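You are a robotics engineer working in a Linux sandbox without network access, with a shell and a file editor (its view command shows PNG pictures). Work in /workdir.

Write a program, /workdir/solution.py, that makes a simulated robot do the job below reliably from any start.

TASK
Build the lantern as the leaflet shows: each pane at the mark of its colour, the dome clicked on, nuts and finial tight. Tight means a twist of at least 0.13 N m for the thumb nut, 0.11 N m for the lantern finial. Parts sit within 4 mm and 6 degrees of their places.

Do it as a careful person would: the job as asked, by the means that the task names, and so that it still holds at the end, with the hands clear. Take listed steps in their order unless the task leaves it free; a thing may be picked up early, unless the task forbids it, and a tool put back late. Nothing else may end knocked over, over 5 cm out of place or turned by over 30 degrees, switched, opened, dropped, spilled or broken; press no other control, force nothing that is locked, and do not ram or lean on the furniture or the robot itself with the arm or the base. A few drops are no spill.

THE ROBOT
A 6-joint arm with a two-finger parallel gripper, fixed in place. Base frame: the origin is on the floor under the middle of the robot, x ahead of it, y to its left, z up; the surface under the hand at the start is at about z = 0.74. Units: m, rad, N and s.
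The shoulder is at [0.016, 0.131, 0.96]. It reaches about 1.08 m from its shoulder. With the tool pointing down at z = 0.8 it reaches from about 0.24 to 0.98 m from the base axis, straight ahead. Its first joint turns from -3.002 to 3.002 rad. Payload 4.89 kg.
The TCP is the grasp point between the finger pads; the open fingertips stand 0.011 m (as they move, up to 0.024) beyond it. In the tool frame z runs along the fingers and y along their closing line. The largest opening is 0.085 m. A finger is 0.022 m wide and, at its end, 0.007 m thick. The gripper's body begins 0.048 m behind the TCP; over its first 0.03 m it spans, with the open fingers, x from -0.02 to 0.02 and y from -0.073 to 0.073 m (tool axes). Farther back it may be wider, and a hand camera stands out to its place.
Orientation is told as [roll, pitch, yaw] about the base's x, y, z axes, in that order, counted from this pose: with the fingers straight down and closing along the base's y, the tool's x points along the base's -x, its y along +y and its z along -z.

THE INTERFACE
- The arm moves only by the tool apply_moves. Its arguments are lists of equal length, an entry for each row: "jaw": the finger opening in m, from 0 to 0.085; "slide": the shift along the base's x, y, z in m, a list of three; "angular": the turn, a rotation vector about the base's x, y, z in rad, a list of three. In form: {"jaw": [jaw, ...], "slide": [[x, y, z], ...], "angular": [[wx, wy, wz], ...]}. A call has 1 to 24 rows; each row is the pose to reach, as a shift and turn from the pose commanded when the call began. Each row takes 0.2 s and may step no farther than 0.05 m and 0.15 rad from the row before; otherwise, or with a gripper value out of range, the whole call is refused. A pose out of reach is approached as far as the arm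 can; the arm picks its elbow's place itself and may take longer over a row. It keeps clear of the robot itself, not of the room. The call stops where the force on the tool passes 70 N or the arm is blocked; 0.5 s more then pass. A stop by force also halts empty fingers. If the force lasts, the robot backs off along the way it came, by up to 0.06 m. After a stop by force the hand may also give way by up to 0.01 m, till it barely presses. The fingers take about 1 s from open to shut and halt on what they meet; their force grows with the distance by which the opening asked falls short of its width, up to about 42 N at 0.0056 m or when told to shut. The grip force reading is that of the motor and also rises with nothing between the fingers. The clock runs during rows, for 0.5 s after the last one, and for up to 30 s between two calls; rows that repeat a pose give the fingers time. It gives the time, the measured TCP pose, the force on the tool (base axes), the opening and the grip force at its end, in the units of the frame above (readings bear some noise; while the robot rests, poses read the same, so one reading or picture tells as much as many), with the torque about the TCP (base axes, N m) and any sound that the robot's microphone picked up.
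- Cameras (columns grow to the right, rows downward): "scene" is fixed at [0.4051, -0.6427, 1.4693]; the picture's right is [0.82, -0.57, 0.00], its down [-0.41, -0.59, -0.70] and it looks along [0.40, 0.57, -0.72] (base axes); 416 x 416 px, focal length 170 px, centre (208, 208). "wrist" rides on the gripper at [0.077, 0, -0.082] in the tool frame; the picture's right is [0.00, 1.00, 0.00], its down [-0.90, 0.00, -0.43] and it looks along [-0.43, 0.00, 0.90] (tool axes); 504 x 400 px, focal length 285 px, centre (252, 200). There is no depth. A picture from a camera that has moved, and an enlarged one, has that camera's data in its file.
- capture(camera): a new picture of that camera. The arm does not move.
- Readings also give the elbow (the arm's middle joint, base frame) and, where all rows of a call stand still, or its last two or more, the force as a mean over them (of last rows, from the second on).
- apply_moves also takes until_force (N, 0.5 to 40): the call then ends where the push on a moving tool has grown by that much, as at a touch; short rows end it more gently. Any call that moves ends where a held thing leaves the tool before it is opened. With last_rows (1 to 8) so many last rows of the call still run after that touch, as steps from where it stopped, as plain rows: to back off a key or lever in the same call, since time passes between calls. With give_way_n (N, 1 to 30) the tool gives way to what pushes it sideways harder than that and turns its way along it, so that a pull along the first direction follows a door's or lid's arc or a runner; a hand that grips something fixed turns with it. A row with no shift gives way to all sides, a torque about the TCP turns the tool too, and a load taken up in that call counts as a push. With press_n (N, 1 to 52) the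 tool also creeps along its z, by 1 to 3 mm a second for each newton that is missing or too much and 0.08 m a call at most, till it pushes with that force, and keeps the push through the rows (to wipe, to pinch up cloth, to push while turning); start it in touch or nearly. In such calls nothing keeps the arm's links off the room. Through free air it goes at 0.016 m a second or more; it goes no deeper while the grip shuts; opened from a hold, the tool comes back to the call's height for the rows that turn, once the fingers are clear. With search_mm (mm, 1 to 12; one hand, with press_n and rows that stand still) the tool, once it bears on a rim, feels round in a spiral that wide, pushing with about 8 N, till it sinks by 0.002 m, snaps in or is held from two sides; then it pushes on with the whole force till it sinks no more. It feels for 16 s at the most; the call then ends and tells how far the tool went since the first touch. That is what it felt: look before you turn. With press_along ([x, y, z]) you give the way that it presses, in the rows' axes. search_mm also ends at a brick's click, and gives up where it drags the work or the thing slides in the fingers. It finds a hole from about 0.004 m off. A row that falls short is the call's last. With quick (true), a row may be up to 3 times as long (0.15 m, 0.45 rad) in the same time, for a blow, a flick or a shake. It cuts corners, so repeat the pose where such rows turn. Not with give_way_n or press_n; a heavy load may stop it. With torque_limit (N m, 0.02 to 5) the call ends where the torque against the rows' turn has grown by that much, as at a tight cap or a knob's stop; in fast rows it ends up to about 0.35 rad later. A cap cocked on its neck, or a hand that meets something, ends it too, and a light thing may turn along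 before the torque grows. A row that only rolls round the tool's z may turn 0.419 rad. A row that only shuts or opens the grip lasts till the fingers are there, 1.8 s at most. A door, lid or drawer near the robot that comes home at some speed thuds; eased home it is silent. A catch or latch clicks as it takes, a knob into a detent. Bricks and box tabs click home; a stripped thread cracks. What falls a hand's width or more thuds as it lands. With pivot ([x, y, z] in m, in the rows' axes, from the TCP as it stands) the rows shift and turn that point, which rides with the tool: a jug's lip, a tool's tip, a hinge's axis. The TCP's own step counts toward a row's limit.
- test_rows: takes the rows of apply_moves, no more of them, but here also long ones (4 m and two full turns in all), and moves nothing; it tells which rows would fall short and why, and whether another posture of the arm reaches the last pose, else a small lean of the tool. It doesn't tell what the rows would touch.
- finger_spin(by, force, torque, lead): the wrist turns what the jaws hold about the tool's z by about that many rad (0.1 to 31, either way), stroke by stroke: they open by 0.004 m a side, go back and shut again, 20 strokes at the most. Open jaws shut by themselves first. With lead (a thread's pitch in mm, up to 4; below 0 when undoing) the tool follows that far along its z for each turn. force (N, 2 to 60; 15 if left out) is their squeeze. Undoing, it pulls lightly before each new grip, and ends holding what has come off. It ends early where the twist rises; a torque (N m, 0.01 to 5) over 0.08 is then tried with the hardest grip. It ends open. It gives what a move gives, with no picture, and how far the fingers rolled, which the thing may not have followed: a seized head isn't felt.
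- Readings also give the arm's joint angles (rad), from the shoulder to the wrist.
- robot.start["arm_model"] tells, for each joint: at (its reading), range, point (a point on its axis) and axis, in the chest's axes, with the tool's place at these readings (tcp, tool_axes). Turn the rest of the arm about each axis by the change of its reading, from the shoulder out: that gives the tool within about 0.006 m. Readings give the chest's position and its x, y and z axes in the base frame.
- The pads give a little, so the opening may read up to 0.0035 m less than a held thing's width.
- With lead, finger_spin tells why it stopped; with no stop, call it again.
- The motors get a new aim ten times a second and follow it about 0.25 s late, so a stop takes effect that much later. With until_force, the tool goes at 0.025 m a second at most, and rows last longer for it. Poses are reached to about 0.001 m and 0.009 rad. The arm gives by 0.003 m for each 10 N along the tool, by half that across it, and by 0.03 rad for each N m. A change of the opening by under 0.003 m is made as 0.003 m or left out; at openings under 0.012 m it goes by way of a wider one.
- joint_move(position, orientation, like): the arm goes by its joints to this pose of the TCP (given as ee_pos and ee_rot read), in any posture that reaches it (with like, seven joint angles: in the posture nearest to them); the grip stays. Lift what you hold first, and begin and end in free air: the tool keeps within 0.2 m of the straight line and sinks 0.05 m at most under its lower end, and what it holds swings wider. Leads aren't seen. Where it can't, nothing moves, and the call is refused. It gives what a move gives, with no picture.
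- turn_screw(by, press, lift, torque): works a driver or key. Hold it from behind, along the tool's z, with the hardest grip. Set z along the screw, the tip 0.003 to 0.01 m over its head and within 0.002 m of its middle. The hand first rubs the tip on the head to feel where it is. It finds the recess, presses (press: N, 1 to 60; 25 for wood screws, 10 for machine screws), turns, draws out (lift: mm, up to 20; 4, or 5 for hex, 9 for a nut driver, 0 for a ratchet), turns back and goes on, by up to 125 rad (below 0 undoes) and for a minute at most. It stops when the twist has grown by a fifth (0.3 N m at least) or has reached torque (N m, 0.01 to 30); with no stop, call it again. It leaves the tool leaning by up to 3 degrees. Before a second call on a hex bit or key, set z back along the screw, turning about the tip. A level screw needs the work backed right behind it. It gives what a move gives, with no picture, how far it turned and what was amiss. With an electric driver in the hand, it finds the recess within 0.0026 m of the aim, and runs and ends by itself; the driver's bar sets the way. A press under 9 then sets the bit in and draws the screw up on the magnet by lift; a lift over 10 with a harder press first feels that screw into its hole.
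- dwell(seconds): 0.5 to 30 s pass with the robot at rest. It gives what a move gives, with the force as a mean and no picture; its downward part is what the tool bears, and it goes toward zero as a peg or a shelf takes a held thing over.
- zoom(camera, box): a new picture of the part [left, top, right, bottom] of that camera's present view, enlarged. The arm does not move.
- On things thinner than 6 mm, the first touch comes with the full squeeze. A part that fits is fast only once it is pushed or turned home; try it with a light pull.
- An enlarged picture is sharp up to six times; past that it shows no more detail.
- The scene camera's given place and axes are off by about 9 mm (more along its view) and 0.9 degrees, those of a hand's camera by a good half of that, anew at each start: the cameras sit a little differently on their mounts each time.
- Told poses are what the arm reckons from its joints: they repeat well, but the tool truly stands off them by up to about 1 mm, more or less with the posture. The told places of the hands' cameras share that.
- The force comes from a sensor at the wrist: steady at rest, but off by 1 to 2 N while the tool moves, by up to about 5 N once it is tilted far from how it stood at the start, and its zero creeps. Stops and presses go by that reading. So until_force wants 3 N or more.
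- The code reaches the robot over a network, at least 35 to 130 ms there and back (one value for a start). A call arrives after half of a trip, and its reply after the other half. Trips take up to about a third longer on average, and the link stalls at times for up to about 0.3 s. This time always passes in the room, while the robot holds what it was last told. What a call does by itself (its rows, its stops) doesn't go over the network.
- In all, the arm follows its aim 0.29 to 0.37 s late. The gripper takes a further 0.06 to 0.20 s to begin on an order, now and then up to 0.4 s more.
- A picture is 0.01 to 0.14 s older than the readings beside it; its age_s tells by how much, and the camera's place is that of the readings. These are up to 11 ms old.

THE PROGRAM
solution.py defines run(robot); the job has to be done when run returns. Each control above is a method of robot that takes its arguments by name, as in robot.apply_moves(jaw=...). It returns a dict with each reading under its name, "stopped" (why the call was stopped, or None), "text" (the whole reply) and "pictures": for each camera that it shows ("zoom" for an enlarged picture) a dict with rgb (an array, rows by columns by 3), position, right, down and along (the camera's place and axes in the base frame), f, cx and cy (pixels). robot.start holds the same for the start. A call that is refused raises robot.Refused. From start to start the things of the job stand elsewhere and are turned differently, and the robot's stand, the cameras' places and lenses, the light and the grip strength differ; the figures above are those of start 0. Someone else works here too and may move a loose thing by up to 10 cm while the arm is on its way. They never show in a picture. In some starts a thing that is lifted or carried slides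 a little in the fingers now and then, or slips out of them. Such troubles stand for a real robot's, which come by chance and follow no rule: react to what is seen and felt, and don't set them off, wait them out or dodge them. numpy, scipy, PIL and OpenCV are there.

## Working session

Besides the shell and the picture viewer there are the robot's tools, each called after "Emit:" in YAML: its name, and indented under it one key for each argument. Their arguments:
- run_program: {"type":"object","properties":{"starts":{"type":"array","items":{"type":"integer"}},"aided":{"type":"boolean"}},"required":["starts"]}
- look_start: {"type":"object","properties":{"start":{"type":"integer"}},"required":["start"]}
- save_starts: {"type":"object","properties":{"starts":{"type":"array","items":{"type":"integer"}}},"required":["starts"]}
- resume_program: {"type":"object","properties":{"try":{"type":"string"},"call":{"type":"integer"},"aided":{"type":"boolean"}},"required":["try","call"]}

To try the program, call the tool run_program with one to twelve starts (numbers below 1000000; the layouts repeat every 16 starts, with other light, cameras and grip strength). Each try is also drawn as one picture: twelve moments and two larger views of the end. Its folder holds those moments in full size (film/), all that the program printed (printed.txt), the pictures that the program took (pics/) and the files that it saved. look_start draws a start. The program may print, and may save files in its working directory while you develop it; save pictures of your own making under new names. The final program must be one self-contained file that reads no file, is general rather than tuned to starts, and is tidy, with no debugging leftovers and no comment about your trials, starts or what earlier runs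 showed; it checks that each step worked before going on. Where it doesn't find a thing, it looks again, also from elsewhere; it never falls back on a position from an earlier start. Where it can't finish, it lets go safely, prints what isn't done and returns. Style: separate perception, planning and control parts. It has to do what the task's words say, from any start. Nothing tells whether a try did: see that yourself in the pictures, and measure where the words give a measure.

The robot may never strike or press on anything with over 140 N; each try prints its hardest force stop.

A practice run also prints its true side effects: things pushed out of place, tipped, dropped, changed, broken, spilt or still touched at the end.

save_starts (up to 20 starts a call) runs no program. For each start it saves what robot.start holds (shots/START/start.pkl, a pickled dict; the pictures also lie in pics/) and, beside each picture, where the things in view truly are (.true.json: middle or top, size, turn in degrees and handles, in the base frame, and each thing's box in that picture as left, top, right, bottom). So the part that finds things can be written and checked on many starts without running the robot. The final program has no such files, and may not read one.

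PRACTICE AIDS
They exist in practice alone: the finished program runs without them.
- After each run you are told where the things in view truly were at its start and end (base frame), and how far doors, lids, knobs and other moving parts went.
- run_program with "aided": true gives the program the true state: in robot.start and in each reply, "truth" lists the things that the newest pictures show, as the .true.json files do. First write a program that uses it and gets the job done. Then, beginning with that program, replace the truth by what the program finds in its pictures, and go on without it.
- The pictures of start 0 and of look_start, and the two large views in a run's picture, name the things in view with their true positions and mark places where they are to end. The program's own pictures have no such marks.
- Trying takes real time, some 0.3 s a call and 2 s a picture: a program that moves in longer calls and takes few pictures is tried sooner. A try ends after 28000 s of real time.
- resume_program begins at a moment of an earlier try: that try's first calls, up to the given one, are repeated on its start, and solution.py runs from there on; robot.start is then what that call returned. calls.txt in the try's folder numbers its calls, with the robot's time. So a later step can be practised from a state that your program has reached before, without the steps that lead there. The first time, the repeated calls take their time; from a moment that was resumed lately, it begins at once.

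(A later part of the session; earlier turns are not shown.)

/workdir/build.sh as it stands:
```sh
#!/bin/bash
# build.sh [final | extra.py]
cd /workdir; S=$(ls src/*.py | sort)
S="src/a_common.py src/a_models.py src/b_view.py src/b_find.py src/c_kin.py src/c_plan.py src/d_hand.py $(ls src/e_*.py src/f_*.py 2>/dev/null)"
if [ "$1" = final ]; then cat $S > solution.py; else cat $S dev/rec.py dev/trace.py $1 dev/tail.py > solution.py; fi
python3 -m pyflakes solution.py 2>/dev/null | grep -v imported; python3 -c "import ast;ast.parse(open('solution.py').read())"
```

```bash
cd /workdir && cat src/f_steps.py
```

```text
# ======================================================================
# The job
# ======================================================================

NUT_TORQUE, FINIAL_TORQUE = 0.2, 0.17
PANE_ORDER = ((3, 2, 1, 0), (7, 6, 5, 4))      # the sides of the leaflet's two steps
THREAD_ENTRY = 4.3 * MM     # how far a nut slips over the tip of its stud before it is turned


def next_part(worker, shape, colour=None):
    """The part of this kind that is in the hand, or else the nearest loose one."""
    scene = worker.scene
    for looked in (False, True):
        loose = [t for t in scene.all(shape) if t.colour == colour and t.root is not scene.cage]
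        if loose:
            return min(loose, key=lambda t: (t is not scene.held, worker.kinematics.polar(t.position)[0]))
        if not looked:
            worker.rise()
            worker.take_stock(worker.survey())
    raise Trouble(f"no {shape.name} is to be seen")


def on_axis(seat, height):
    return seat.pose @ pose(height * UP)


def bring_cage_near(worker):
    for _ in range(3):
        shift = cage_slide(worker.kinematics, worker.scene)
        if shift is None:
            return
        worker.slide(worker.scene.cage, shift)
    raise Trouble("the cage does not slide into reach")


def fit_holder(worker):
    cage, holder = worker.scene.cage, next_part(worker, HOLDER)
    worker.fetch(holder)
    worker.place(cage, spun(on_axis(cage, FLOOR_HEIGHT)), SOCKET_DEPTH)
    worker.let_go(cage)
    worker.confirm(holder, on_axis(cage, FLOOR_HEIGHT))


def fit_candle(worker):
    cage, candle = worker.scene.cage, next_part(worker, CANDLE)
    worker.fetch(candle)
    worker.place(cage, spun(on_axis(cage, FLOOR_HEIGHT + CUP_FLOOR)), HOLDER.height - CUP_FLOOR)
    worker.let_go(cage)
    worker.confirm(candle, on_axis(cage, FLOOR_HEIGHT + CUP_FLOOR))


def fit_pane(worker, sides):
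    """Fits a pane on the first of these sides that lacks one. Panes that are out of easy reach go
    last, the nearest first: they are taken anew from a pocket that another one has left."""
    def rank(side):
        point = panes[side].position
        return panes[side] is not scene.held, 0 if kinematics.is_near(point) else kinematics.polar(point)[0]

    scene, cage, kinematics = worker.scene, worker.scene.cage, worker.kinematics
    panes = {side: next_part(worker, PANE, SIDE_COLOURS[side]) for side in sides
             if scene.is_vacant(cage, slot_pose(cage, side))}
    side = min(panes, key=rank)
    worker.fetch(panes[side])
    worker.place(cage, spun(slot_pose(cage, side), 2), POST_HEIGHT - FLOOR_HEIGHT, 0.012)
    worker.let_go(cage)
    worker.confirm(panes[side], slot_pose(cage, side))


def fit_crown_on(worker):
    cage, crown = worker.scene.cage, next_part(worker, CROWN)
    worker.fetch(crown)
    worker.place(cage, spun(on_axis(cage, POST_HEIGHT), 4), STUD_HEIGHT - POST_HEIGHT)
    worker.let_go(cage)
    worker.confirm(crown, on_axis(cage, POST_HEIGHT))


def screw_on(worker, shape, stud, seat_height, torque):
    part = next_part(worker, shape)
    worker.fetch(part)
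    worker.place(stud, spun(on_axis(stud, STUD.height - THREAD_ENTRY)), THREAD_ENTRY + MM, 2.7 * MM)
    worker.tighten(stud, torque)
    worker.let_go(stud)
    worker.confirm(part, on_axis(stud, seat_height))


def fit_nut(worker, index):
    scene = worker.scene
    stud = [thing for thing in scene.on(scene.cage) if thing.shape is STUD][index]
    screw_on(worker, NUT, stud, STUD.height - (STUD_HEIGHT - POST_HEIGHT - CROWN_PLATE), NUT_TORQUE)


def fit_dome(worker):
    scene = worker.scene
    crown, dome = scene.all(CROWN)[0], next_part(worker, DOME)
    worker.fetch(dome)
    worker.place(crown, spun(on_axis(crown, CROWN_PLATE)), CROWN.height - CROWN_PLATE, 6 * MM)
    if not worker.click_dome() and not worker.is_held_back(0.02):
        raise Trouble("the dome does not click on")
    worker.let_go(crown)
    worker.confirm(dome, on_axis(crown, CROWN_PLATE))
    scene.things.append(Thing(STUD, on_axis(dome, DOME.height - STUD.height), seat=dome))


def fit_bead(worker):
    scene = worker.scene
    rod, bead = scene.on(scene.all(DOME)[0])[0], next_part(worker, BEAD)
    worker.fetch(bead)
    worker.place(rod, spun(rod.pose), STUD.height)
    worker.let_go(rod)
    worker.confirm(bead, rod.pose)


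def fit_finial(worker):
    scene = worker.scene
    screw_on(worker, FINIAL, scene.on(scene.all(DOME)[0])[0], BEAD.height, FINIAL_TORQUE)


STEPS = ([("cage", bring_cage_near), ("candle holder", fit_holder), ("candle", fit_candle)]
         + [(f"pane {k + 1}", partial(fit_pane, sides=PANE_ORDER[k // 4])) for k in range(len(SIDE_COLOURS))]
         + [("crown", fit_crown_on)]
         + [(f"thumb nut {index + 1}", partial(fit_nut, index=index)) for index in range(len(STUDS))]
         + [("dome", fit_dome), ("bead", fit_bead), ("finial", fit_finial)])


def persist(worker, step, tries=7):
    """Does a step; after a mishap it clears up and tries again."""
    for attempt in range(1, tries + 1):
        try:
            if attempt > 1:
                worker.recover()
            return step(worker)
        except (Trouble, worker.robot.Refused):
            if attempt == tries:
                raise


def build(worker, steps):
    """Does the steps, taking each off the list once it is done."""
    while steps:
        persist(worker, steps[0][1])
        steps.pop(0)
    worker.rise(0.42)


def run(robot):
    worker, steps = Worker(robot), list(STEPS)
    try:
        persist(worker, Worker.get_bearings, 3)
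        build(worker, steps)
    except Exception as error:
        print(f"Stopped: {error}. Not done: {', '.join(name for name, _ in steps) or 'lifting the hand clear'}.")
        worker.retire()
```

```bash
cd /workdir && ./build.sh && df -h /workdir | tail -1 && du -sh runs && cat dev/tr.sh
```

```text
/dev/vda        252G   11G   71G  13% /
8.9G	runs
#!/bin/bash
# short trace of the last batch: tr.sh [pattern] [run prefix]
cd /workdir/runs; P=${2:-$(ls | tail -1 | cut -d_ -f1)}
for d in ${P}*; do echo "== $d: $(grep -- '---' $d/trace.txt | tail -1)"; grep -E "${1:-TROUBLE|END|Error|stop:|False|heard  [^s]|WRONG|SEARCH|found|DRAG|KIT [01]|lean [1-9].*w [^2]}" $d/trace.txt | cut -c1-170 | grep -v 'spin False' | head -${3:-25}; done
```

View /workdir/runs/063_start156/film.png

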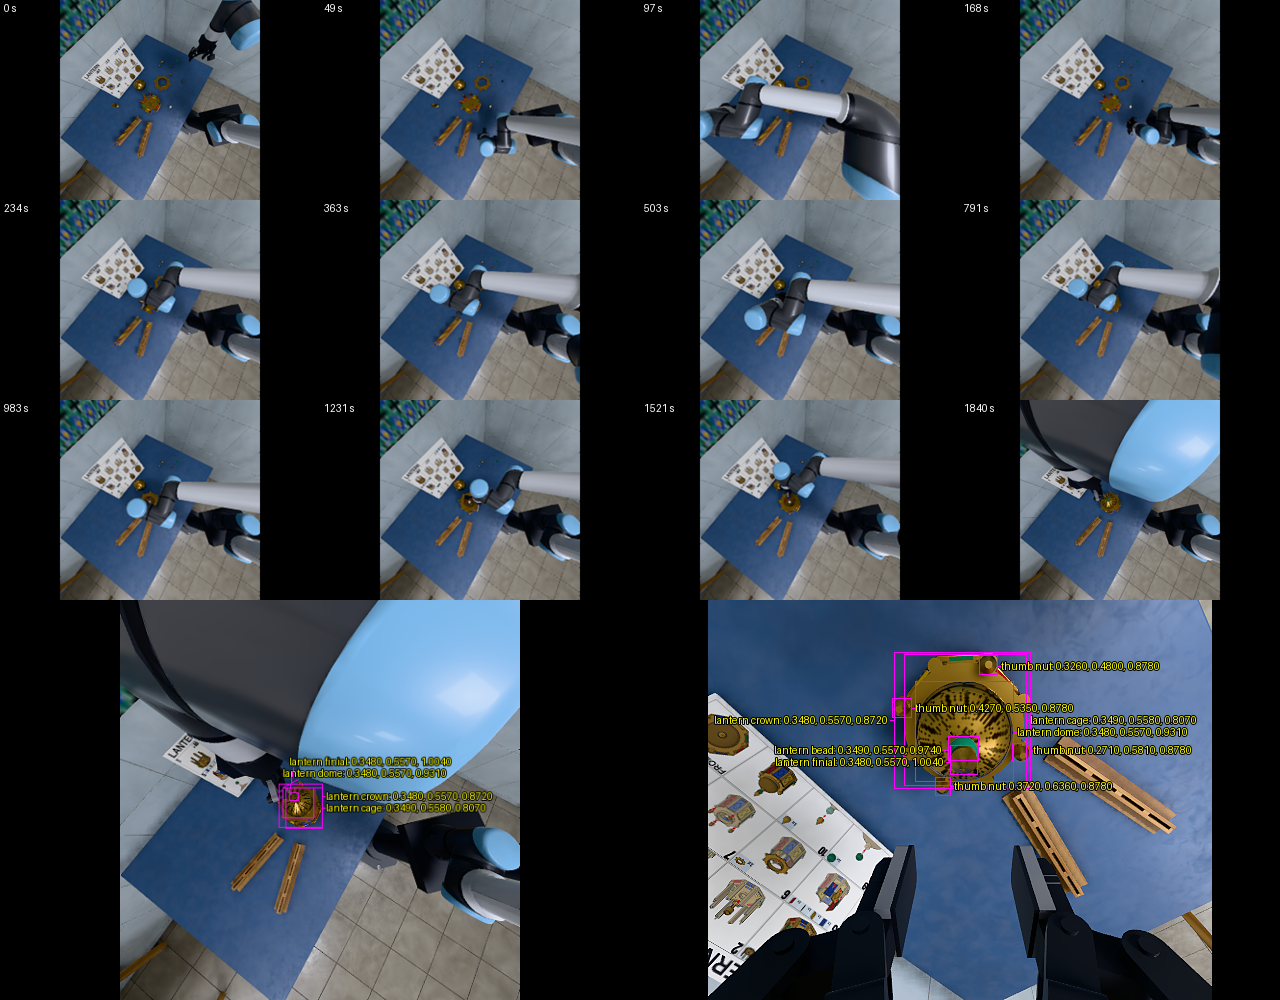

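Emit:
run_program:
  starts: [160,161,162,163,164,165,166,167,168,169]

```text
start 160: the program ran to its end; ended at 1928 s after 596 calls; force stops 0; side effects: none; picture: runs/064_start160/film.png
truly, at the start (base frame, m): lantern cage middle [0.722, 0.36, 0.807], turned -88.0 degrees; lantern pane middle [0.506, 0.696, 0.798], turned 11.0 degrees; lantern pane middle [0.52, 0.626, 0.798], turned 11.0 degrees; lantern pane middle [0.533, 0.555, 0.798], turned 11.0 degrees; lantern pane middle [0.547, 0.484, 0.798], turned 11.0 degrees; lantern pane middle [0.833, 0.613, 0.798], turned 21.0 degrees; lantern pane middle [0.859, 0.546, 0.798], turned 21.0 degrees; candle holder middle [0.892, 0.349, 0.774], turned 17.0 degrees; lantern crown middle [0.452, 0.228, 0.75], turned 19.0 degrees; lantern bead middle [0.633, -0.043, 0.752], turned -38.0 degrees; thumb nut middle [0.564, 0.049, 0.751], turned 30.0 degrees; thumb nut middle [0.606, -0.144, 0.751], turned -13.0 degrees; thumb nut middle [0.733, -0.006, 0.751], turned 25.0 degrees; thumb nut middle [0.627, -0.105, 0.751], turned 175.0 degrees; lantern dome middle [0.733, 0.107, 0.804], turned -123.0 degrees; lantern finial middle [0.831, -0.016, 0.752], turned -177.0 degrees
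truly, at the end (base frame, m): lantern cage middle [0.722, 0.36, 0.807], turned -88.0 degrees; lantern pane middle [0.671, 0.305, 0.81], turned -133.0 degrees; lantern pane middle [0.648, 0.357, 0.81], turned 1.0 degrees; lantern pane middle [0.723, 0.286, 0.81], turned -88.0 degrees; lantern crown middle [0.722, 0.36, 0.872], turned 2.0 degrees; lantern bead middle [0.722, 0.36, 0.974], turned -6.0 degrees; thumb nut middle [0.689, 0.434, 0.878], turned 15.0 degrees; thumb nut middle [0.648, 0.327, 0.878], turned -34.0 degrees; thumb nut middle [0.796, 0.393, 0.878], turned 51.0 degrees; thumb nut middle [0.755, 0.286, 0.878], turned 140.0 degrees; lantern dome middle [0.722, 0.36, 0.931], turned -107.0 degrees; lantern finial middle [0.722, 0.36, 1.004], turned -46.0 degrees

start 161: the program ran to its end; ended at 1857 s after 575 calls; force stops 0; side effects: none; picture: runs/064_start161/film.png
truly, at the start (base frame, m): lantern cage middle [0.618, 0.35, 0.807], turned -111.0 degrees; lantern pane middle [0.526, 0.76, 0.798], turned 15.0 degrees; lantern pane middle [0.544, 0.69, 0.798], turned 15.0 degrees; lantern pane middle [0.563, 0.621, 0.798], turned 15.0 degrees; lantern pane middle [0.581, 0.551, 0.798], turned 15.0 degrees; lantern pane middle [0.746, 0.769, 0.798], turned -9.0 degrees; lantern pane middle [0.735, 0.698, 0.798], turned -9.0 degrees; lantern pane middle [0.724, 0.627, 0.798], turned -9.0 degrees; lantern pane middle [0.713, 0.555, 0.798], turned -9.0 degrees; candle holder middle [0.812, 0.513, 0.774], turned 178.0 degrees; short candle middle [0.798, 0.36, 0.769], turned -22.0 degrees; lantern crown middle [0.615, 0.116, 0.75], turned -86.0 degrees; thumb nut middle [0.646, -0.055, 0.751], turned -99.0 degrees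; thumb nut middle [0.829, -0.046, 0.751], turned -160.0 degrees; lantern dome middle [0.819, 0.079, 0.804], turned -82.0 degrees; lantern finial middle [0.7, -0.023, 0.752], turned 161.0 degrees
truly, at the end (base frame, m): lantern cage middle [0.617, 0.351, 0.807], turned -110.0 degrees; lantern pane middle [0.648, 0.283, 0.81], turned -65.0 degrees; lantern pane middle [0.55, 0.319, 0.81], turned -155.0 degrees; lantern pane middle [0.591, 0.281, 0.81], turned -110.0 degrees; lantern crown middle [0.616, 0.351, 0.872], turned -110.0 degrees; lantern bead middle [0.617, 0.351, 0.974], turned 117.0 degrees; thumb nut middle [0.613, 0.432, 0.878], turned -110.0 degrees; thumb nut middle [0.536, 0.347, 0.878], turned -153.0 degrees; thumb nut middle [0.621, 0.269, 0.878], turned -48.0 degrees; thumb nut middle [0.698, 0.354, 0.878], turned -141.0 degrees; lantern dome middle [0.616, 0.351, 0.931], turned -55.0 degrees; lantern finial middle [0.616, 0.351, 1.004], turned 15.0 degrees

start 162: the program ran to its end; ended at 1638 s after 483 calls; force stops 0; side effects: none; picture: runs/064_start162/film.png
truly, at the start (base frame, m): lantern cage middle [0.378, 0.447, 0.807], turned -51.0 degrees; lantern pane middle [0.157, 0.752, 0.798], turned 30.0 degrees; lantern pane middle [0.193, 0.69, 0.798], turned 30.0 degrees; lantern pane middle [0.229, 0.627, 0.798], turned 30.0 degrees; lantern pane middle [0.265, 0.565, 0.798], turned 30.0 degrees; lantern pane middle [0.2, 0.85, 0.798], turned 70.0 degrees; lantern pane middle [0.268, 0.826, 0.798], turned 70.0 degrees; lantern pane middle [0.335, 0.801, 0.798], turned 70.0 degrees; lantern pane middle [0.403, 0.777, 0.798], turned 70.0 degrees; candle holder middle [0.559, 0.557, 0.774],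 turned 61.0 degrees; short candle middle [0.487, 0.599, 0.769], turned 58.0 degrees; lantern crown middle [0.569, 0.258, 0.75], turned -59.0 degrees; lantern bead middle [0.556, 0.475, 0.752], turned 5.0 degrees; lantern dome middle [0.769, 0.46, 0.804], turned -53.0 degrees; pane holder middle [0.211, 0.658, 0.755], turned -60.0 degrees; pane holder middle [0.302, 0.814, 0.755], turned -20.0 degrees
truly, at the end (base frame, m): lantern cage middle [0.377, 0.447, 0.807], turned -50.0 degrees; lantern crown middle [0.377, 0.446, 0.872], turned -50.0 degrees; lantern bead middle [0.378, 0.447, 0.974], turned -15.0 degrees; thumb nut middle [0.305, 0.485, 0.878], turned -67.0 degrees; thumb nut middle [0.449, 0.409, 0.878], turned 20.0 degrees; thumb nut middle [0.339, 0.375, 0.878], turned 55.0 degrees; thumb nut middle [0.415, 0.519, 0.878], turned -180.0 degrees; lantern dome middle [0.377, 0.446, 0.931], turned -43.0 degrees; lantern finial middle [0.377, 0.446, 1.004], turned -153.0 degrees

start 163: the program ran to its end; ended at 1772 s after 530 calls; force stops 0; side effects: none; picture: runs/064_start163/film.png
truly, at the start (base frame, m): lantern cage middle [0.589, 0.354, 0.807], turned -108.0 degrees; lantern pane middle [0.57, 0.74, 0.798], turned 2.0 degrees; lantern pane middle [0.572, 0.668, 0.798], turned 2.0 degrees; lantern pane middle [0.574, 0.596, 0.798], turned 2.0 degrees; lantern pane middle [0.577, 0.524, 0.798], turned 2.0 degrees; lantern pane middle [0.699, 0.796, 0.798], turned -8.0 degrees; lantern pane middle [0.689, 0.725, 0.798], turned -8.0 degrees; lantern pane middle [0.678, 0.653, 0.798], turned -8.0 degrees; lantern pane middle [0.668, 0.582, 0.798], turned -8.0 degrees; candle holder middle [0.389, 0.395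, 0.774], turned -170.0 degrees; short candle middle [0.892, -0.072, 0.769], turned -36.0 degrees; lantern crown middle [0.578, 0.12, 0.75], turned -83.0 degrees; lantern bead middle [0.723, -0.01, 0.752], turned 133.0 degrees; thumb nut middle [0.54, -0.041, 0.751], turned -102.0 degrees; thumb nut middle [0.359, 0.036, 0.751], turned -159.0 degrees; thumb nut middle [0.635, -0.008, 0.751], turned 168.0 degrees
truly, at the end (base frame, m): lantern cage middle [0.588, 0.354, 0.807], turned -107.0 degrees; lantern pane middle [0.522, 0.32, 0.81], turned -152.0 degrees; lantern pane middle [0.518, 0.377, 0.81], turned -17.0 degrees; lantern pane middle [0.554, 0.419, 0.81], turned -62.0 degrees; lantern crown middle [0.588, 0.354, 0.872], turned -108.0 degrees; lantern bead middle [0.589, 0.355, 0.974], turned 176.0 degrees; thumb nut middle [0.508, 0.346, 0.878], turned -82.0 degrees; thumb nut middle [0.581, 0.434, 0.878], turned -58.0 degrees; thumb nut middle [0.596, 0.273, 0.878], turned -154.0 degrees; thumb nut middle [0.669, 0.361, 0.878], turned -159.0 degrees; lantern dome middle [0.588, 0.354, 0.931], turned -168.0 degrees; lantern finial middle [0.588, 0.354, 1.004], turned -163.0 degrees

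start 164: the program ran to its end; ended at 1744 s after 538 calls; force stops 0; side effects: none; picture: runs/064_start164/film.png
truly, at the start (base frame, m): lantern cage middle [0.553, 0.26, 0.807], turned -87.0 degrees; lantern pane middle [0.628, 0.654, 0.798], turned 3.0 degrees; lantern pane middle [0.632, 0.582, 0.798], turned 3.0 degrees; lantern pane middle [0.635, 0.51, 0.798], turned 3.0 degrees; lantern pane middle [0.639, 0.438, 0.798], turned 3.0 degrees; lantern pane middle [0.767, 0.553, 0.798], turned 20.0 degrees; lantern pane middle [0.792, 0.485, 0.798], turned 20.0 degrees; lantern pane middle [0.816, 0.417, 0.798], turned 20.0 degrees; lantern pane middle [0.84, 0.35, 0.798], turned 20.0 degrees; candle holder middle [0.493, 0.407, 0.774], turned 68.0 degrees; short candle middle [0.731, 0.097, 0.769], turned -133.0 degrees; lantern crown middle [0.534, 0.013, 0.75], turned 136.0 degrees; lantern bead middle [0.919, -0.146, 0.752], turned 34.0 degrees; thumb nut middle [0.578, -0.158, 0.751], turned -13.0 degrees; thumb nut middle [0.765, -0.245, 0.751], turned 37.0 degrees; thumb nut middle [0.676, -0.162, 0.751], turned 140.0 degrees
truly, at the end (base frame, m): lantern cage middle [0.552, 0.26, 0.807], turned -86.0 degrees; lantern pane middle [0.547, 0.334, 0.81], turned -86.0 degrees; lantern pane middle [0.478, 0.256, 0.81], turned 3.0 degrees; lantern pane middle [0.497, 0.31, 0.81], turned 139.0 degrees; lantern crown middle [0.553, 0.261, 0.872], turned -176.0 degrees; lantern bead middle [0.552, 0.261, 0.974], turned 74.0 degrees; thumb nut middle [0.517, 0.333, 0.878], turned -18.0 degrees; thumb nut middle [0.625, 0.296, 0.878], turned 64.0 degrees; thumb nut middle [0.588, 0.187, 0.878], turned 138.0 degrees;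 thumb nut middle [0.48, 0.224, 0.878], turned 75.0 degrees; lantern dome middle [0.553, 0.261, 0.931], turned 39.0 degrees; lantern finial middle [0.553, 0.261, 1.004], turned 67.0 degrees

start 165: the program ran to its end; ended at 1976 s after 660 calls; force stops 0; side effects: none; picture: runs/064_start165/film.png
truly, at the start (base frame, m): lantern cage middle [0.597, 0.104, 0.807], turned -11.0 degrees; lantern pane middle [0.565, 0.486, 0.798], turned 8.0 degrees; lantern pane middle [0.576, 0.415, 0.798], turned 8.0 degrees; lantern pane middle [0.586, 0.343, 0.798], turned 8.0 degrees; lantern pane middle [0.597, 0.272, 0.798], turned 8.0 degrees; lantern pane middle [0.814, 0.538, 0.798], turned -10.0 degrees; lantern pane middle [0.802, 0.467, 0.798], turned -10.0 degrees; lantern pane middle [0.79, 0.396, 0.798], turned -10.0 degrees; lantern pane middle [0.777, 0.325, 0.798], turned -10.0 degrees; candle holder middle [0.753, 0.202, 0.774], turned 154.0 degrees; short candle middle [0.666, -0.032, 0.769], turned -162.0 degrees; lantern crown middle [0.494, -0.129, 0.75], turned -102.0 degrees; thumb nut middle [0.638, -0.128, 0.751], turned -123.0 degrees; thumb nut middle [0.644, -0.215, 0.751], turned -166.0 degrees; thumb nut middle [0.547, -0.38, 0.751], turned 110.0 degrees; lantern dome middle [0.824, -0.042, 0.804], turned -110.0 degrees
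truly, at the end (base frame, m): lantern cage middle [0.596, 0.103, 0.807], turned -11.0 degrees; lantern pane middle [0.523, 0.118, 0.81], turned -11.0 degrees; lantern pane middle [0.554, 0.165, 0.81], turned -56.0 degrees; lantern pane middle [0.61, 0.176, 0.81], turned -101.0 degrees; lantern crown middle [0.596, 0.103, 0.872], turned -101.0 degrees; lantern bead middle [0.597, 0.102, 0.974], turned -74.0 degrees; thumb nut middle [0.517, 0.087, 0.878], turned 127.0 degrees; thumb nut middle [0.58, 0.183, 0.878], turned 103.0 degrees; thumb nut middle [0.676, 0.12, 0.878], turned -83.0 degrees; thumb nut middle [0.612, 0.024, 0.878], turned 105.0 degrees; lantern dome middle [0.596, 0.103, 0.931], turned -92.0 degrees; lantern finial middle [0.596, 0.103, 1.004], turned 171.0 degrees

start 166: the program ran to its end; ended at 2069 s after 682 calls; force stops 0; side effects: none; picture: runs/064_start166/film.png
truly, at the start (base frame, m): lantern cage middle [0.52, 0.344, 0.807], turned -174.0 degrees; lantern pane middle [0.502, 0.742, 0.798], turned -13.0 degrees; lantern pane middle [0.486, 0.671, 0.798], turned -13.0 degrees; lantern pane middle [0.469, 0.601, 0.798], turned -13.0 degrees; lantern pane middle [0.453, 0.531, 0.798], turned -13.0 degrees; lantern pane middle [0.661, 0.776, 0.798], turned -8.0 degrees; lantern pane middle [0.65, 0.705, 0.798], turned -8.0 degrees; lantern pane middle [0.64, 0.634, 0.798], turned -8.0 degrees; lantern pane middle [0.629, 0.563, 0.798], turned -8.0 degrees; candle holder middle [0.767, 0.527, 0.774], turned -44.0 degrees; short candle middle [0.864, 0.432, 0.769], turned 18.0 degrees; lantern crown middle [0.631, 0.137, 0.75], turned -88.0 degrees; lantern bead middle [0.793, -0.004, 0.752], turned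 -42.0 degrees; thumb nut middle [0.468, 0.1, 0.751], turned -39.0 degrees; thumb nut middle [0.665, -0.071, 0.751], turned -36.0 degrees; thumb nut middle [0.671, -0.001, 0.751], turned 39.0 degrees
truly, at the end (base frame, m): lantern cage middle [0.52, 0.344, 0.807], turned -174.0 degrees; lantern pane middle [0.462, 0.391, 0.81], turned -39.0 degrees; lantern pane middle [0.513, 0.418, 0.81], turned -84.0 degrees; lantern crown middle [0.52, 0.344, 0.872], turned -84.0 degrees; lantern bead middle [0.52, 0.344, 0.974], turned -62.0 degrees; thumb nut middle [0.449, 0.305, 0.878], turned -42.0 degrees; thumb nut middle [0.559, 0.272, 0.878], turned -54.0 degrees; thumb nut middle [0.481, 0.415, 0.878], turned -169.0 degrees; thumb nut middle [0.591, 0.382, 0.878], turned -113.0 degrees; lantern dome middle [0.52, 0.344, 0.931], turned -79.0 degrees; lantern finial middle [0.52, 0.344, 1.004], turned 159.0 degrees

start 167: the program ran to its end; ended at 1759 s after 543 calls; force stops 0; side effects: none; picture: runs/064_start167/film.png
truly, at the start (base frame, m): lantern cage middle [0.61, 0.025, 0.807], turned -177.0 degrees; lantern pane middle [0.619, 0.437, 0.798], turned -19.0 degrees; lantern pane middle [0.596, 0.369, 0.798], turned -19.0 degrees; lantern pane middle [0.572, 0.301, 0.798], turned -19.0 degrees; lantern pane middle [0.549, 0.233, 0.798], turned -19.0 degrees; lantern pane middle [0.734, 0.471, 0.798], turned -2.0 degrees; lantern pane middle [0.732, 0.399, 0.798], turned -2.0 degrees; lantern pane middle [0.73, 0.327, 0.798], turned -2.0 degrees; lantern pane middle [0.728, 0.255, 0.798], turned -2.0 degrees; candle holder middle [0.781, 0.159, 0.774], turned -162.0 degrees; lantern crown middle [0.667, -0.194,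 0.75], turned -84.0 degrees; lantern bead middle [0.853, 0.029, 0.752], turned 44.0 degrees; lantern dome middle [0.847, -0.151, 0.804], turned -99.0 degrees; pane holder middle [0.584, 0.335, 0.755], turned -109.0 degrees; pane holder middle [0.731, 0.363, 0.755], turned -92.0 degrees
truly, at the end (base frame, m): lantern cage middle [0.61, 0.025, 0.807], turned -177.0 degrees; lantern pane middle [0.554, 0.075, 0.81], turned -42.0 degrees; lantern pane middle [0.605, 0.099, 0.81], turned -87.0 degrees; lantern pane middle [0.536, 0.021, 0.81], turned -177.0 degrees; lantern crown middle [0.61, 0.026, 0.872], turned -87.0 degrees; lantern bead middle [0.611, 0.025, 0.974], turned 50.0 degrees; thumb nut middle [0.683, 0.06, 0.878], turned 171.0 degrees; thumb nut middle [0.537, -0.01, 0.878], turned -70.0 degrees; thumb nut middle [0.645, -0.048, 0.878], turned -92.0 degrees; thumb nut middle [0.575, 0.098, 0.878], turned 118.0 degrees; lantern dome middle [0.61, 0.026, 0.931], turned -96.0 degrees; lantern finial middle [0.61, 0.026, 1.004], turned -102.0 degrees

start 168: the program ran to its end; ended at 1895 s after 604 calls; force stops 0; side effects: none; picture: runs/064_start168/film.png
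truly, at the start (base frame, m): lantern cage middle [0.734, 0.321, 0.807], turned -88.0 degrees; lantern pane middle [0.514, 0.372, 0.798], turned -15.0 degrees; candle holder middle [0.879, 0.294, 0.774], turned 83.0 degrees; short candle middle [0.609, 0.219, 0.769], turned -4.0 degrees; lantern crown middle [0.715, 0.069, 0.75], turned -33.0 degrees; lantern bead middle [0.947, 0.153, 0.752], turned 123.0 degrees; thumb nut middle [0.518, -0.077, 0.751], turned 27.0 degrees; thumb nut middle [0.679, -0.105, 0.751], turned 69.0 degrees; thumb nut middle [0.627, -0.103, 0.751], turned 104.0 degrees; thumb nut middle [0.775, -0.192, 0.751], turned 120.0 degrees; lantern dome middle [0.959, 0.02, 0.804], turned -83.0 degrees; lantern finial middle [0.925, -0.084, 0.752], turned 32.0 degrees
truly, at the end (base frame, m): lantern cage middle [0.733, 0.321, 0.807], turned -88.0 degrees; lantern pane middle [0.682, 0.266, 0.81], turned -133.0 degrees; lantern pane middle [0.658, 0.319, 0.81], turned 2.0 degrees; lantern pane middle [0.735, 0.247, 0.81], turned -88.0 degrees; lantern crown middle [0.732, 0.321, 0.872], turned 2.0 degrees; lantern bead middle [0.732, 0.321, 0.974], turned 124.0 degrees; thumb nut middle [0.699, 0.395, 0.878], turned -38.0 degrees; thumb nut middle [0.766, 0.247, 0.878], turned 50.0 degrees; thumb nut middle [0.659, 0.287, 0.878], turned 129.0 degrees; thumb nut middle [0.807, 0.354, 0.878], turned 145.0 degrees; lantern dome middle [0.732, 0.321, 0.931], turned -65.0 degrees; lantern finial middle [0.732, 0.321, 1.004], turned -164.0 degrees

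start 169: the program ran to its end; ended at 1800 s after 534 calls; force stops 0; side effects: none; picture: runs/064_start169/film.png
truly, at the start (base frame, m): lantern cage middle [0.696, 0.364, 0.807], turned 85.0 degrees; lantern pane middle [0.473, 0.696, 0.798], turned 6.0 degrees; lantern pane middle [0.48, 0.624, 0.798], turned 6.0 degrees; lantern pane middle [0.488, 0.552, 0.798], turned 6.0 degrees; lantern pane middle [0.495, 0.481, 0.798], turned 6.0 degrees; lantern pane middle [0.596, 0.773, 0.798], turned 19.0 degrees; lantern pane middle [0.619, 0.705, 0.798], turned 19.0 degrees; lantern pane middle [0.642, 0.637, 0.798], turned 19.0 degrees; lantern pane middle [0.665, 0.569, 0.798], turned 19.0 degrees; candle holder middle [0.802, 0.571, 0.774], turned -58.0 degrees; short candle middle [0.748, 0.585, 0.769], turned -179.0 degrees; lantern crown middle [0.558, 0.114, 0.75], turned -110.0 degrees; lantern bead middle [0.488, -0.038, 0.752], turned -90.0 degrees; thumb nut middle [0.6, -0.06, 0.751], turned 52.0 degrees; thumb nut middle [0.602, -0.104, 0.751], turned 154.0 degrees; lantern dome middle [0.88, 0.042, 0.804], turned 100.0 degrees
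truly, at the end (base frame, m): lantern cage middle [0.696, 0.364, 0.807], turned 85.0 degrees; lantern pane middle [0.649, 0.422, 0.81], turned -50.0 degrees; lantern pane middle [0.703, 0.438, 0.81], turned -95.0 degrees; lantern pane middle [0.622, 0.371, 0.81], turned -5.0 degrees; lantern crown middle [0.695, 0.365, 0.872], turned -95.0 degrees; lantern bead middle [0.695, 0.365, 0.974], turned -36.0 degrees; thumb nut middle [0.618, 0.34, 0.878], turned 101.0 degrees; thumb nut middle [0.671, 0.442, 0.878], turned 37.0 degrees; thumb nut middle [0.72, 0.287, 0.878], turned -124.0 degrees; thumb nut middle [0.773, 0.389, 0.878], turned -170.0 degrees; lantern dome middle [0.695, 0.365, 0.931], turned 124.0 degrees; lantern finial middle [0.695, 0.365, 1.004], turned -167.0 degrees; leaflet middle [0.971, 0.399, 0.873], turned -90.0 degrees
```

```bash
cd /workdir && dev/tr.sh "TROUBLE|END|Error|stop:|heard  [^s]|WRONG|found|DRAG|STROKE" 064; cat runs/064*/printed.txt | head; ls runs/064_start160 | head -20
```

```text
== 064_start160: [553] --- t=1690 [(18, 'finial')]
[596] END
== 064_start161: [533] --- t=1626 [(18, 'finial')]
[487]   found dome [0.757 0.125 0.74 ] upright True
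[575] END
== 064_start162: [441] --- t=1405 [(18, 'finial')]
[483] END
== 064_start163: [487] --- t=1542 [(18, 'finial')]
[349] TROUBLE a part slipped out of the fingers
[356]   found thumb nut [0.434 0.063 0.74 ] upright True
[530] END
== 064_start164: [496] --- t=1518 [(18, 'finial')]
[329] TROUBLE a part slipped out of the fingers
[346]   found thumb nut [ 0.619 -0.274  0.75 ] upright False
[474]   found bead [ 0.9   -0.076  0.74 ] upright True
[538] END
== 064_start165: [616] --- t=1741 [(18, 'finial')]
[240] TROUBLE a part slipped out of the fingers
[324] TROUBLE the blue pane does not go in
[398] TROUBLE a part slipped out of the fingers
[415]   found thumb nut [ 0.604 -0.204  0.75 ] upright False
[489] TROUBLE a part slipped out of the fingers
[506]   found thumb nut [ 0.644 -0.218  0.75 ] upright False
[660] END
== 064_start166: [620] --- t=1805 [(18, 'finial')]
[398] TROUBLE a part slipped out of the fingers
[410]   found thumb nut [0.736 0.279 0.75 ] upright False
[463] TROUBLE a part slipped out of the fingers
[480]   found thumb nut [0.738 0.319 0.75 ] upright False
[501]   found thumb nut [0.816 0.302 0.75 ] upright False
[553] TROUBLE a part slipped out of the fingers
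[573]   found dome [0.807 0.176 0.74 ] upright True
[682] END
== 064_start167: [497] --- t=1526 [(18, 'finial')]
[126] TROUBLE a part slipped out of the fingers
[332] TROUBLE a part slipped out of the fingers
[344]   found thumb nut [ 0.546 -0.166  0.75 ] upright False
[543] END
== 064_start168: [486] --- t=1515 [(18, 'finial')]
[108] TROUBLE a part slipped out of the fingers
[535] TROUBLE a part slipped out of the fingers
[541]   found finial [0.802 0.194 0.757] upright False
[604] END
== 064_start169: [491] --- t=1565 [(18, 'finial')]
[534] END
calls.txt
film
film.png
fits.pkl
log.pkl
pics
printed.txt
solution.py
state_0.pkl
state_115.pkl
state_138.pkl
state_158.pkl
state_179.pkl
state_199.pkl
state_249.pkl
state_303.pkl
state_353.pkl
state_396.pkl
state_417.pkl
state_440.pkl
```

```bash
cd /workdir && awk -F'[][]' '$2>=232 && $2<=345' runs/064_start165/trace.txt | cut -c1-190 | head -150
```

```text
[234]   refit rack [0.3 0.9 0. ] r[ 0.   0.  -0.1] 0.98 55
[240] TROUBLE a part slipped out of the fingers
[243]   refit green pane [-2.  -0.3  0. ] r[ 0.   0.  -0.2] 0.87 144
[243]   shows green pane True
[244]   grasp green pane [0.778 0.325 0.748] lean 0 w 4
[247]   refit rack [ 0.1 -0.   0. ] r[ 0.   0.  -0.1] 0.98 55
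[256]   refit cage [-0.2  0.1  0. ] r[0.  0.  0.1] 0.94 211
[262]   lower -0.5 [-0.8 -0.4 -0.3]
[266]   shows green pane True
[266] --- t=515 [(9, 'pane 7')]
[266]   grasp red pane [0.79  0.396 0.748] lean 0 w 4
[269]   refit rack [-0.5 -1.   0. ] r[0.  0.  0.2] 0.99 101
[276]   refit cage [ 0.1 -0.2  0. ] r[ 0.   0.  -0.1] 0.83 186
[282]   lower -0.8 [-0.4 -0.4 -0.1]
[286]   shows red pane True
[286] --- t=555 [(10, 'pane 8')]
[286]   grasp blue pane [0.814 0.537 0.748] lean 15 w 52
[289]   refit rack [0.5 0.2 0. ] r[0.  0.  0.1] 1.00 83
[295]   hold pane [1.4 0.  1.3] r[ 0.   1.6 -0. ] 0.74 234 w51.8
[298]   refit rack [-0.1  0.2  0. ] r[0. 0. 0.] 1.00 134
[300]   hold pane [ 1.1 -0.   5.6] r[-0.  -0.2 -0. ] 0.98 293 w51.8
[303]   lower 20.7 [-1.4 -0.5 -0.2]
[306]   refit rack [-0.1  0.2  0. ] r[0. 0. 0.] 1.00 135
[308]   hold pane [1.7 0.  2.6] r[0.  0.7 0. ] 0.92 288 w51.8
[311]   lower 17.5 [-0.9 -0.3  0. ]
[314]   refit rack [0.1 0.  0. ] r[ 0.  0. -0.] 1.00 106
[316]   refit rack [-0.1 -0.1  0. ] r[0. 0. 0.] 1.00 134
[318]   hold pane [1.  0.  5.1] r[ 0.  -0.4  0. ] 0.93 281 w51.8
[321]   lower -6.9 [-0.9 -0.7  0.4]
[324]   refit rack [0.1 0.  0. ] r[ 0.  0. -0.] 1.00 104
[324] TROUBLE the blue pane does not go in
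[326]   refit rack [-0.1 -0.1  0. ] r[ 0.  0. -0.] 1.00 134
[328]   hold pane [-0.1  0.   7.5] r[-0. -1.  0.] 0.84 251 w51.8
[331]   lower 14.5 [-1.  -0.4 -0.3]
[334]   refit rack [0.  0.1 0. ] r[0. 0. 0.] 1.00 132
[336]   hold pane [-4.5  0.  -8.5] r[ 0. -2.  0.] 0.96 225 w51.8
[340]   lower 1.8 [-1.  -0.7 -0.3]
[343]   grasp blue pane [0.597 0.272 0.748] lean 0 w 4
```

```bash
cd /workdir && cat dev/t39.py; ls runs/064_start165/pics | head -5; ls runs/064_start165/pics | wc -l; grep -- '---' runs/064_start165/trace.txt
```

```text
from replay import *
ims=[]
for a in sys.argv[1:]:
    run,ns=a.split(':'); V={v.n:v for v in getviews(readlog(run),Camera())}
    lo,hi=map(int,ns.split('-'))
    for n in V:
        if lo<=n<=hi:
            im=cv2.resize(V[n].rgb,None,fx=.6,fy=.6,interpolation=cv2.INTER_AREA);cv2.putText(im,run[-3:]+':'+str(n),(3,12),0,.45,(255,255,255),1);ims.append(im)
show(ims,5)
000_scene.json
000_scene.png
000_wrist.json
000_wrist.png
003_wrist.json
314
[0] --- t=0 []
[82] --- t=167 [(0, 'cage')]
[82] --- t=167 [(1, 'candle holder')]
[103] --- t=198 [(2, 'candle')]
[124] --- t=228 [(3, 'pane 1')]
[145] --- t=271 [(4, 'pane 2')]
[168] --- t=318 [(5, 'pane 3')]
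[191] --- t=366 [(6, 'pane 4')]
[210] --- t=405 [(7, 'pane 5')]
[231] --- t=448 [(8, 'pane 6')]
[266] --- t=515 [(9, 'pane 7')]
[286] --- t=555 [(10, 'pane 8')]
[365] --- t=687 [(11, 'crown')]
[387] --- t=724 [(12, 'thumb nut 1')]
[457] --- t=1000 [(13, 'thumb nut 2')]
[480] --- t=1192 [(14, 'thumb nut 3')]
[547] --- t=1464 [(15, 'thumb nut 4')]
[571] --- t=1667 [(16, 'dome')]
[594] --- t=1704 [(17, 'bead')]
[616] --- t=1741 [(18, 'finial')]
```

```bash
cd /workdir/dev && python3 t39.py 064_start165:289-343
```

```text
(no output)
```

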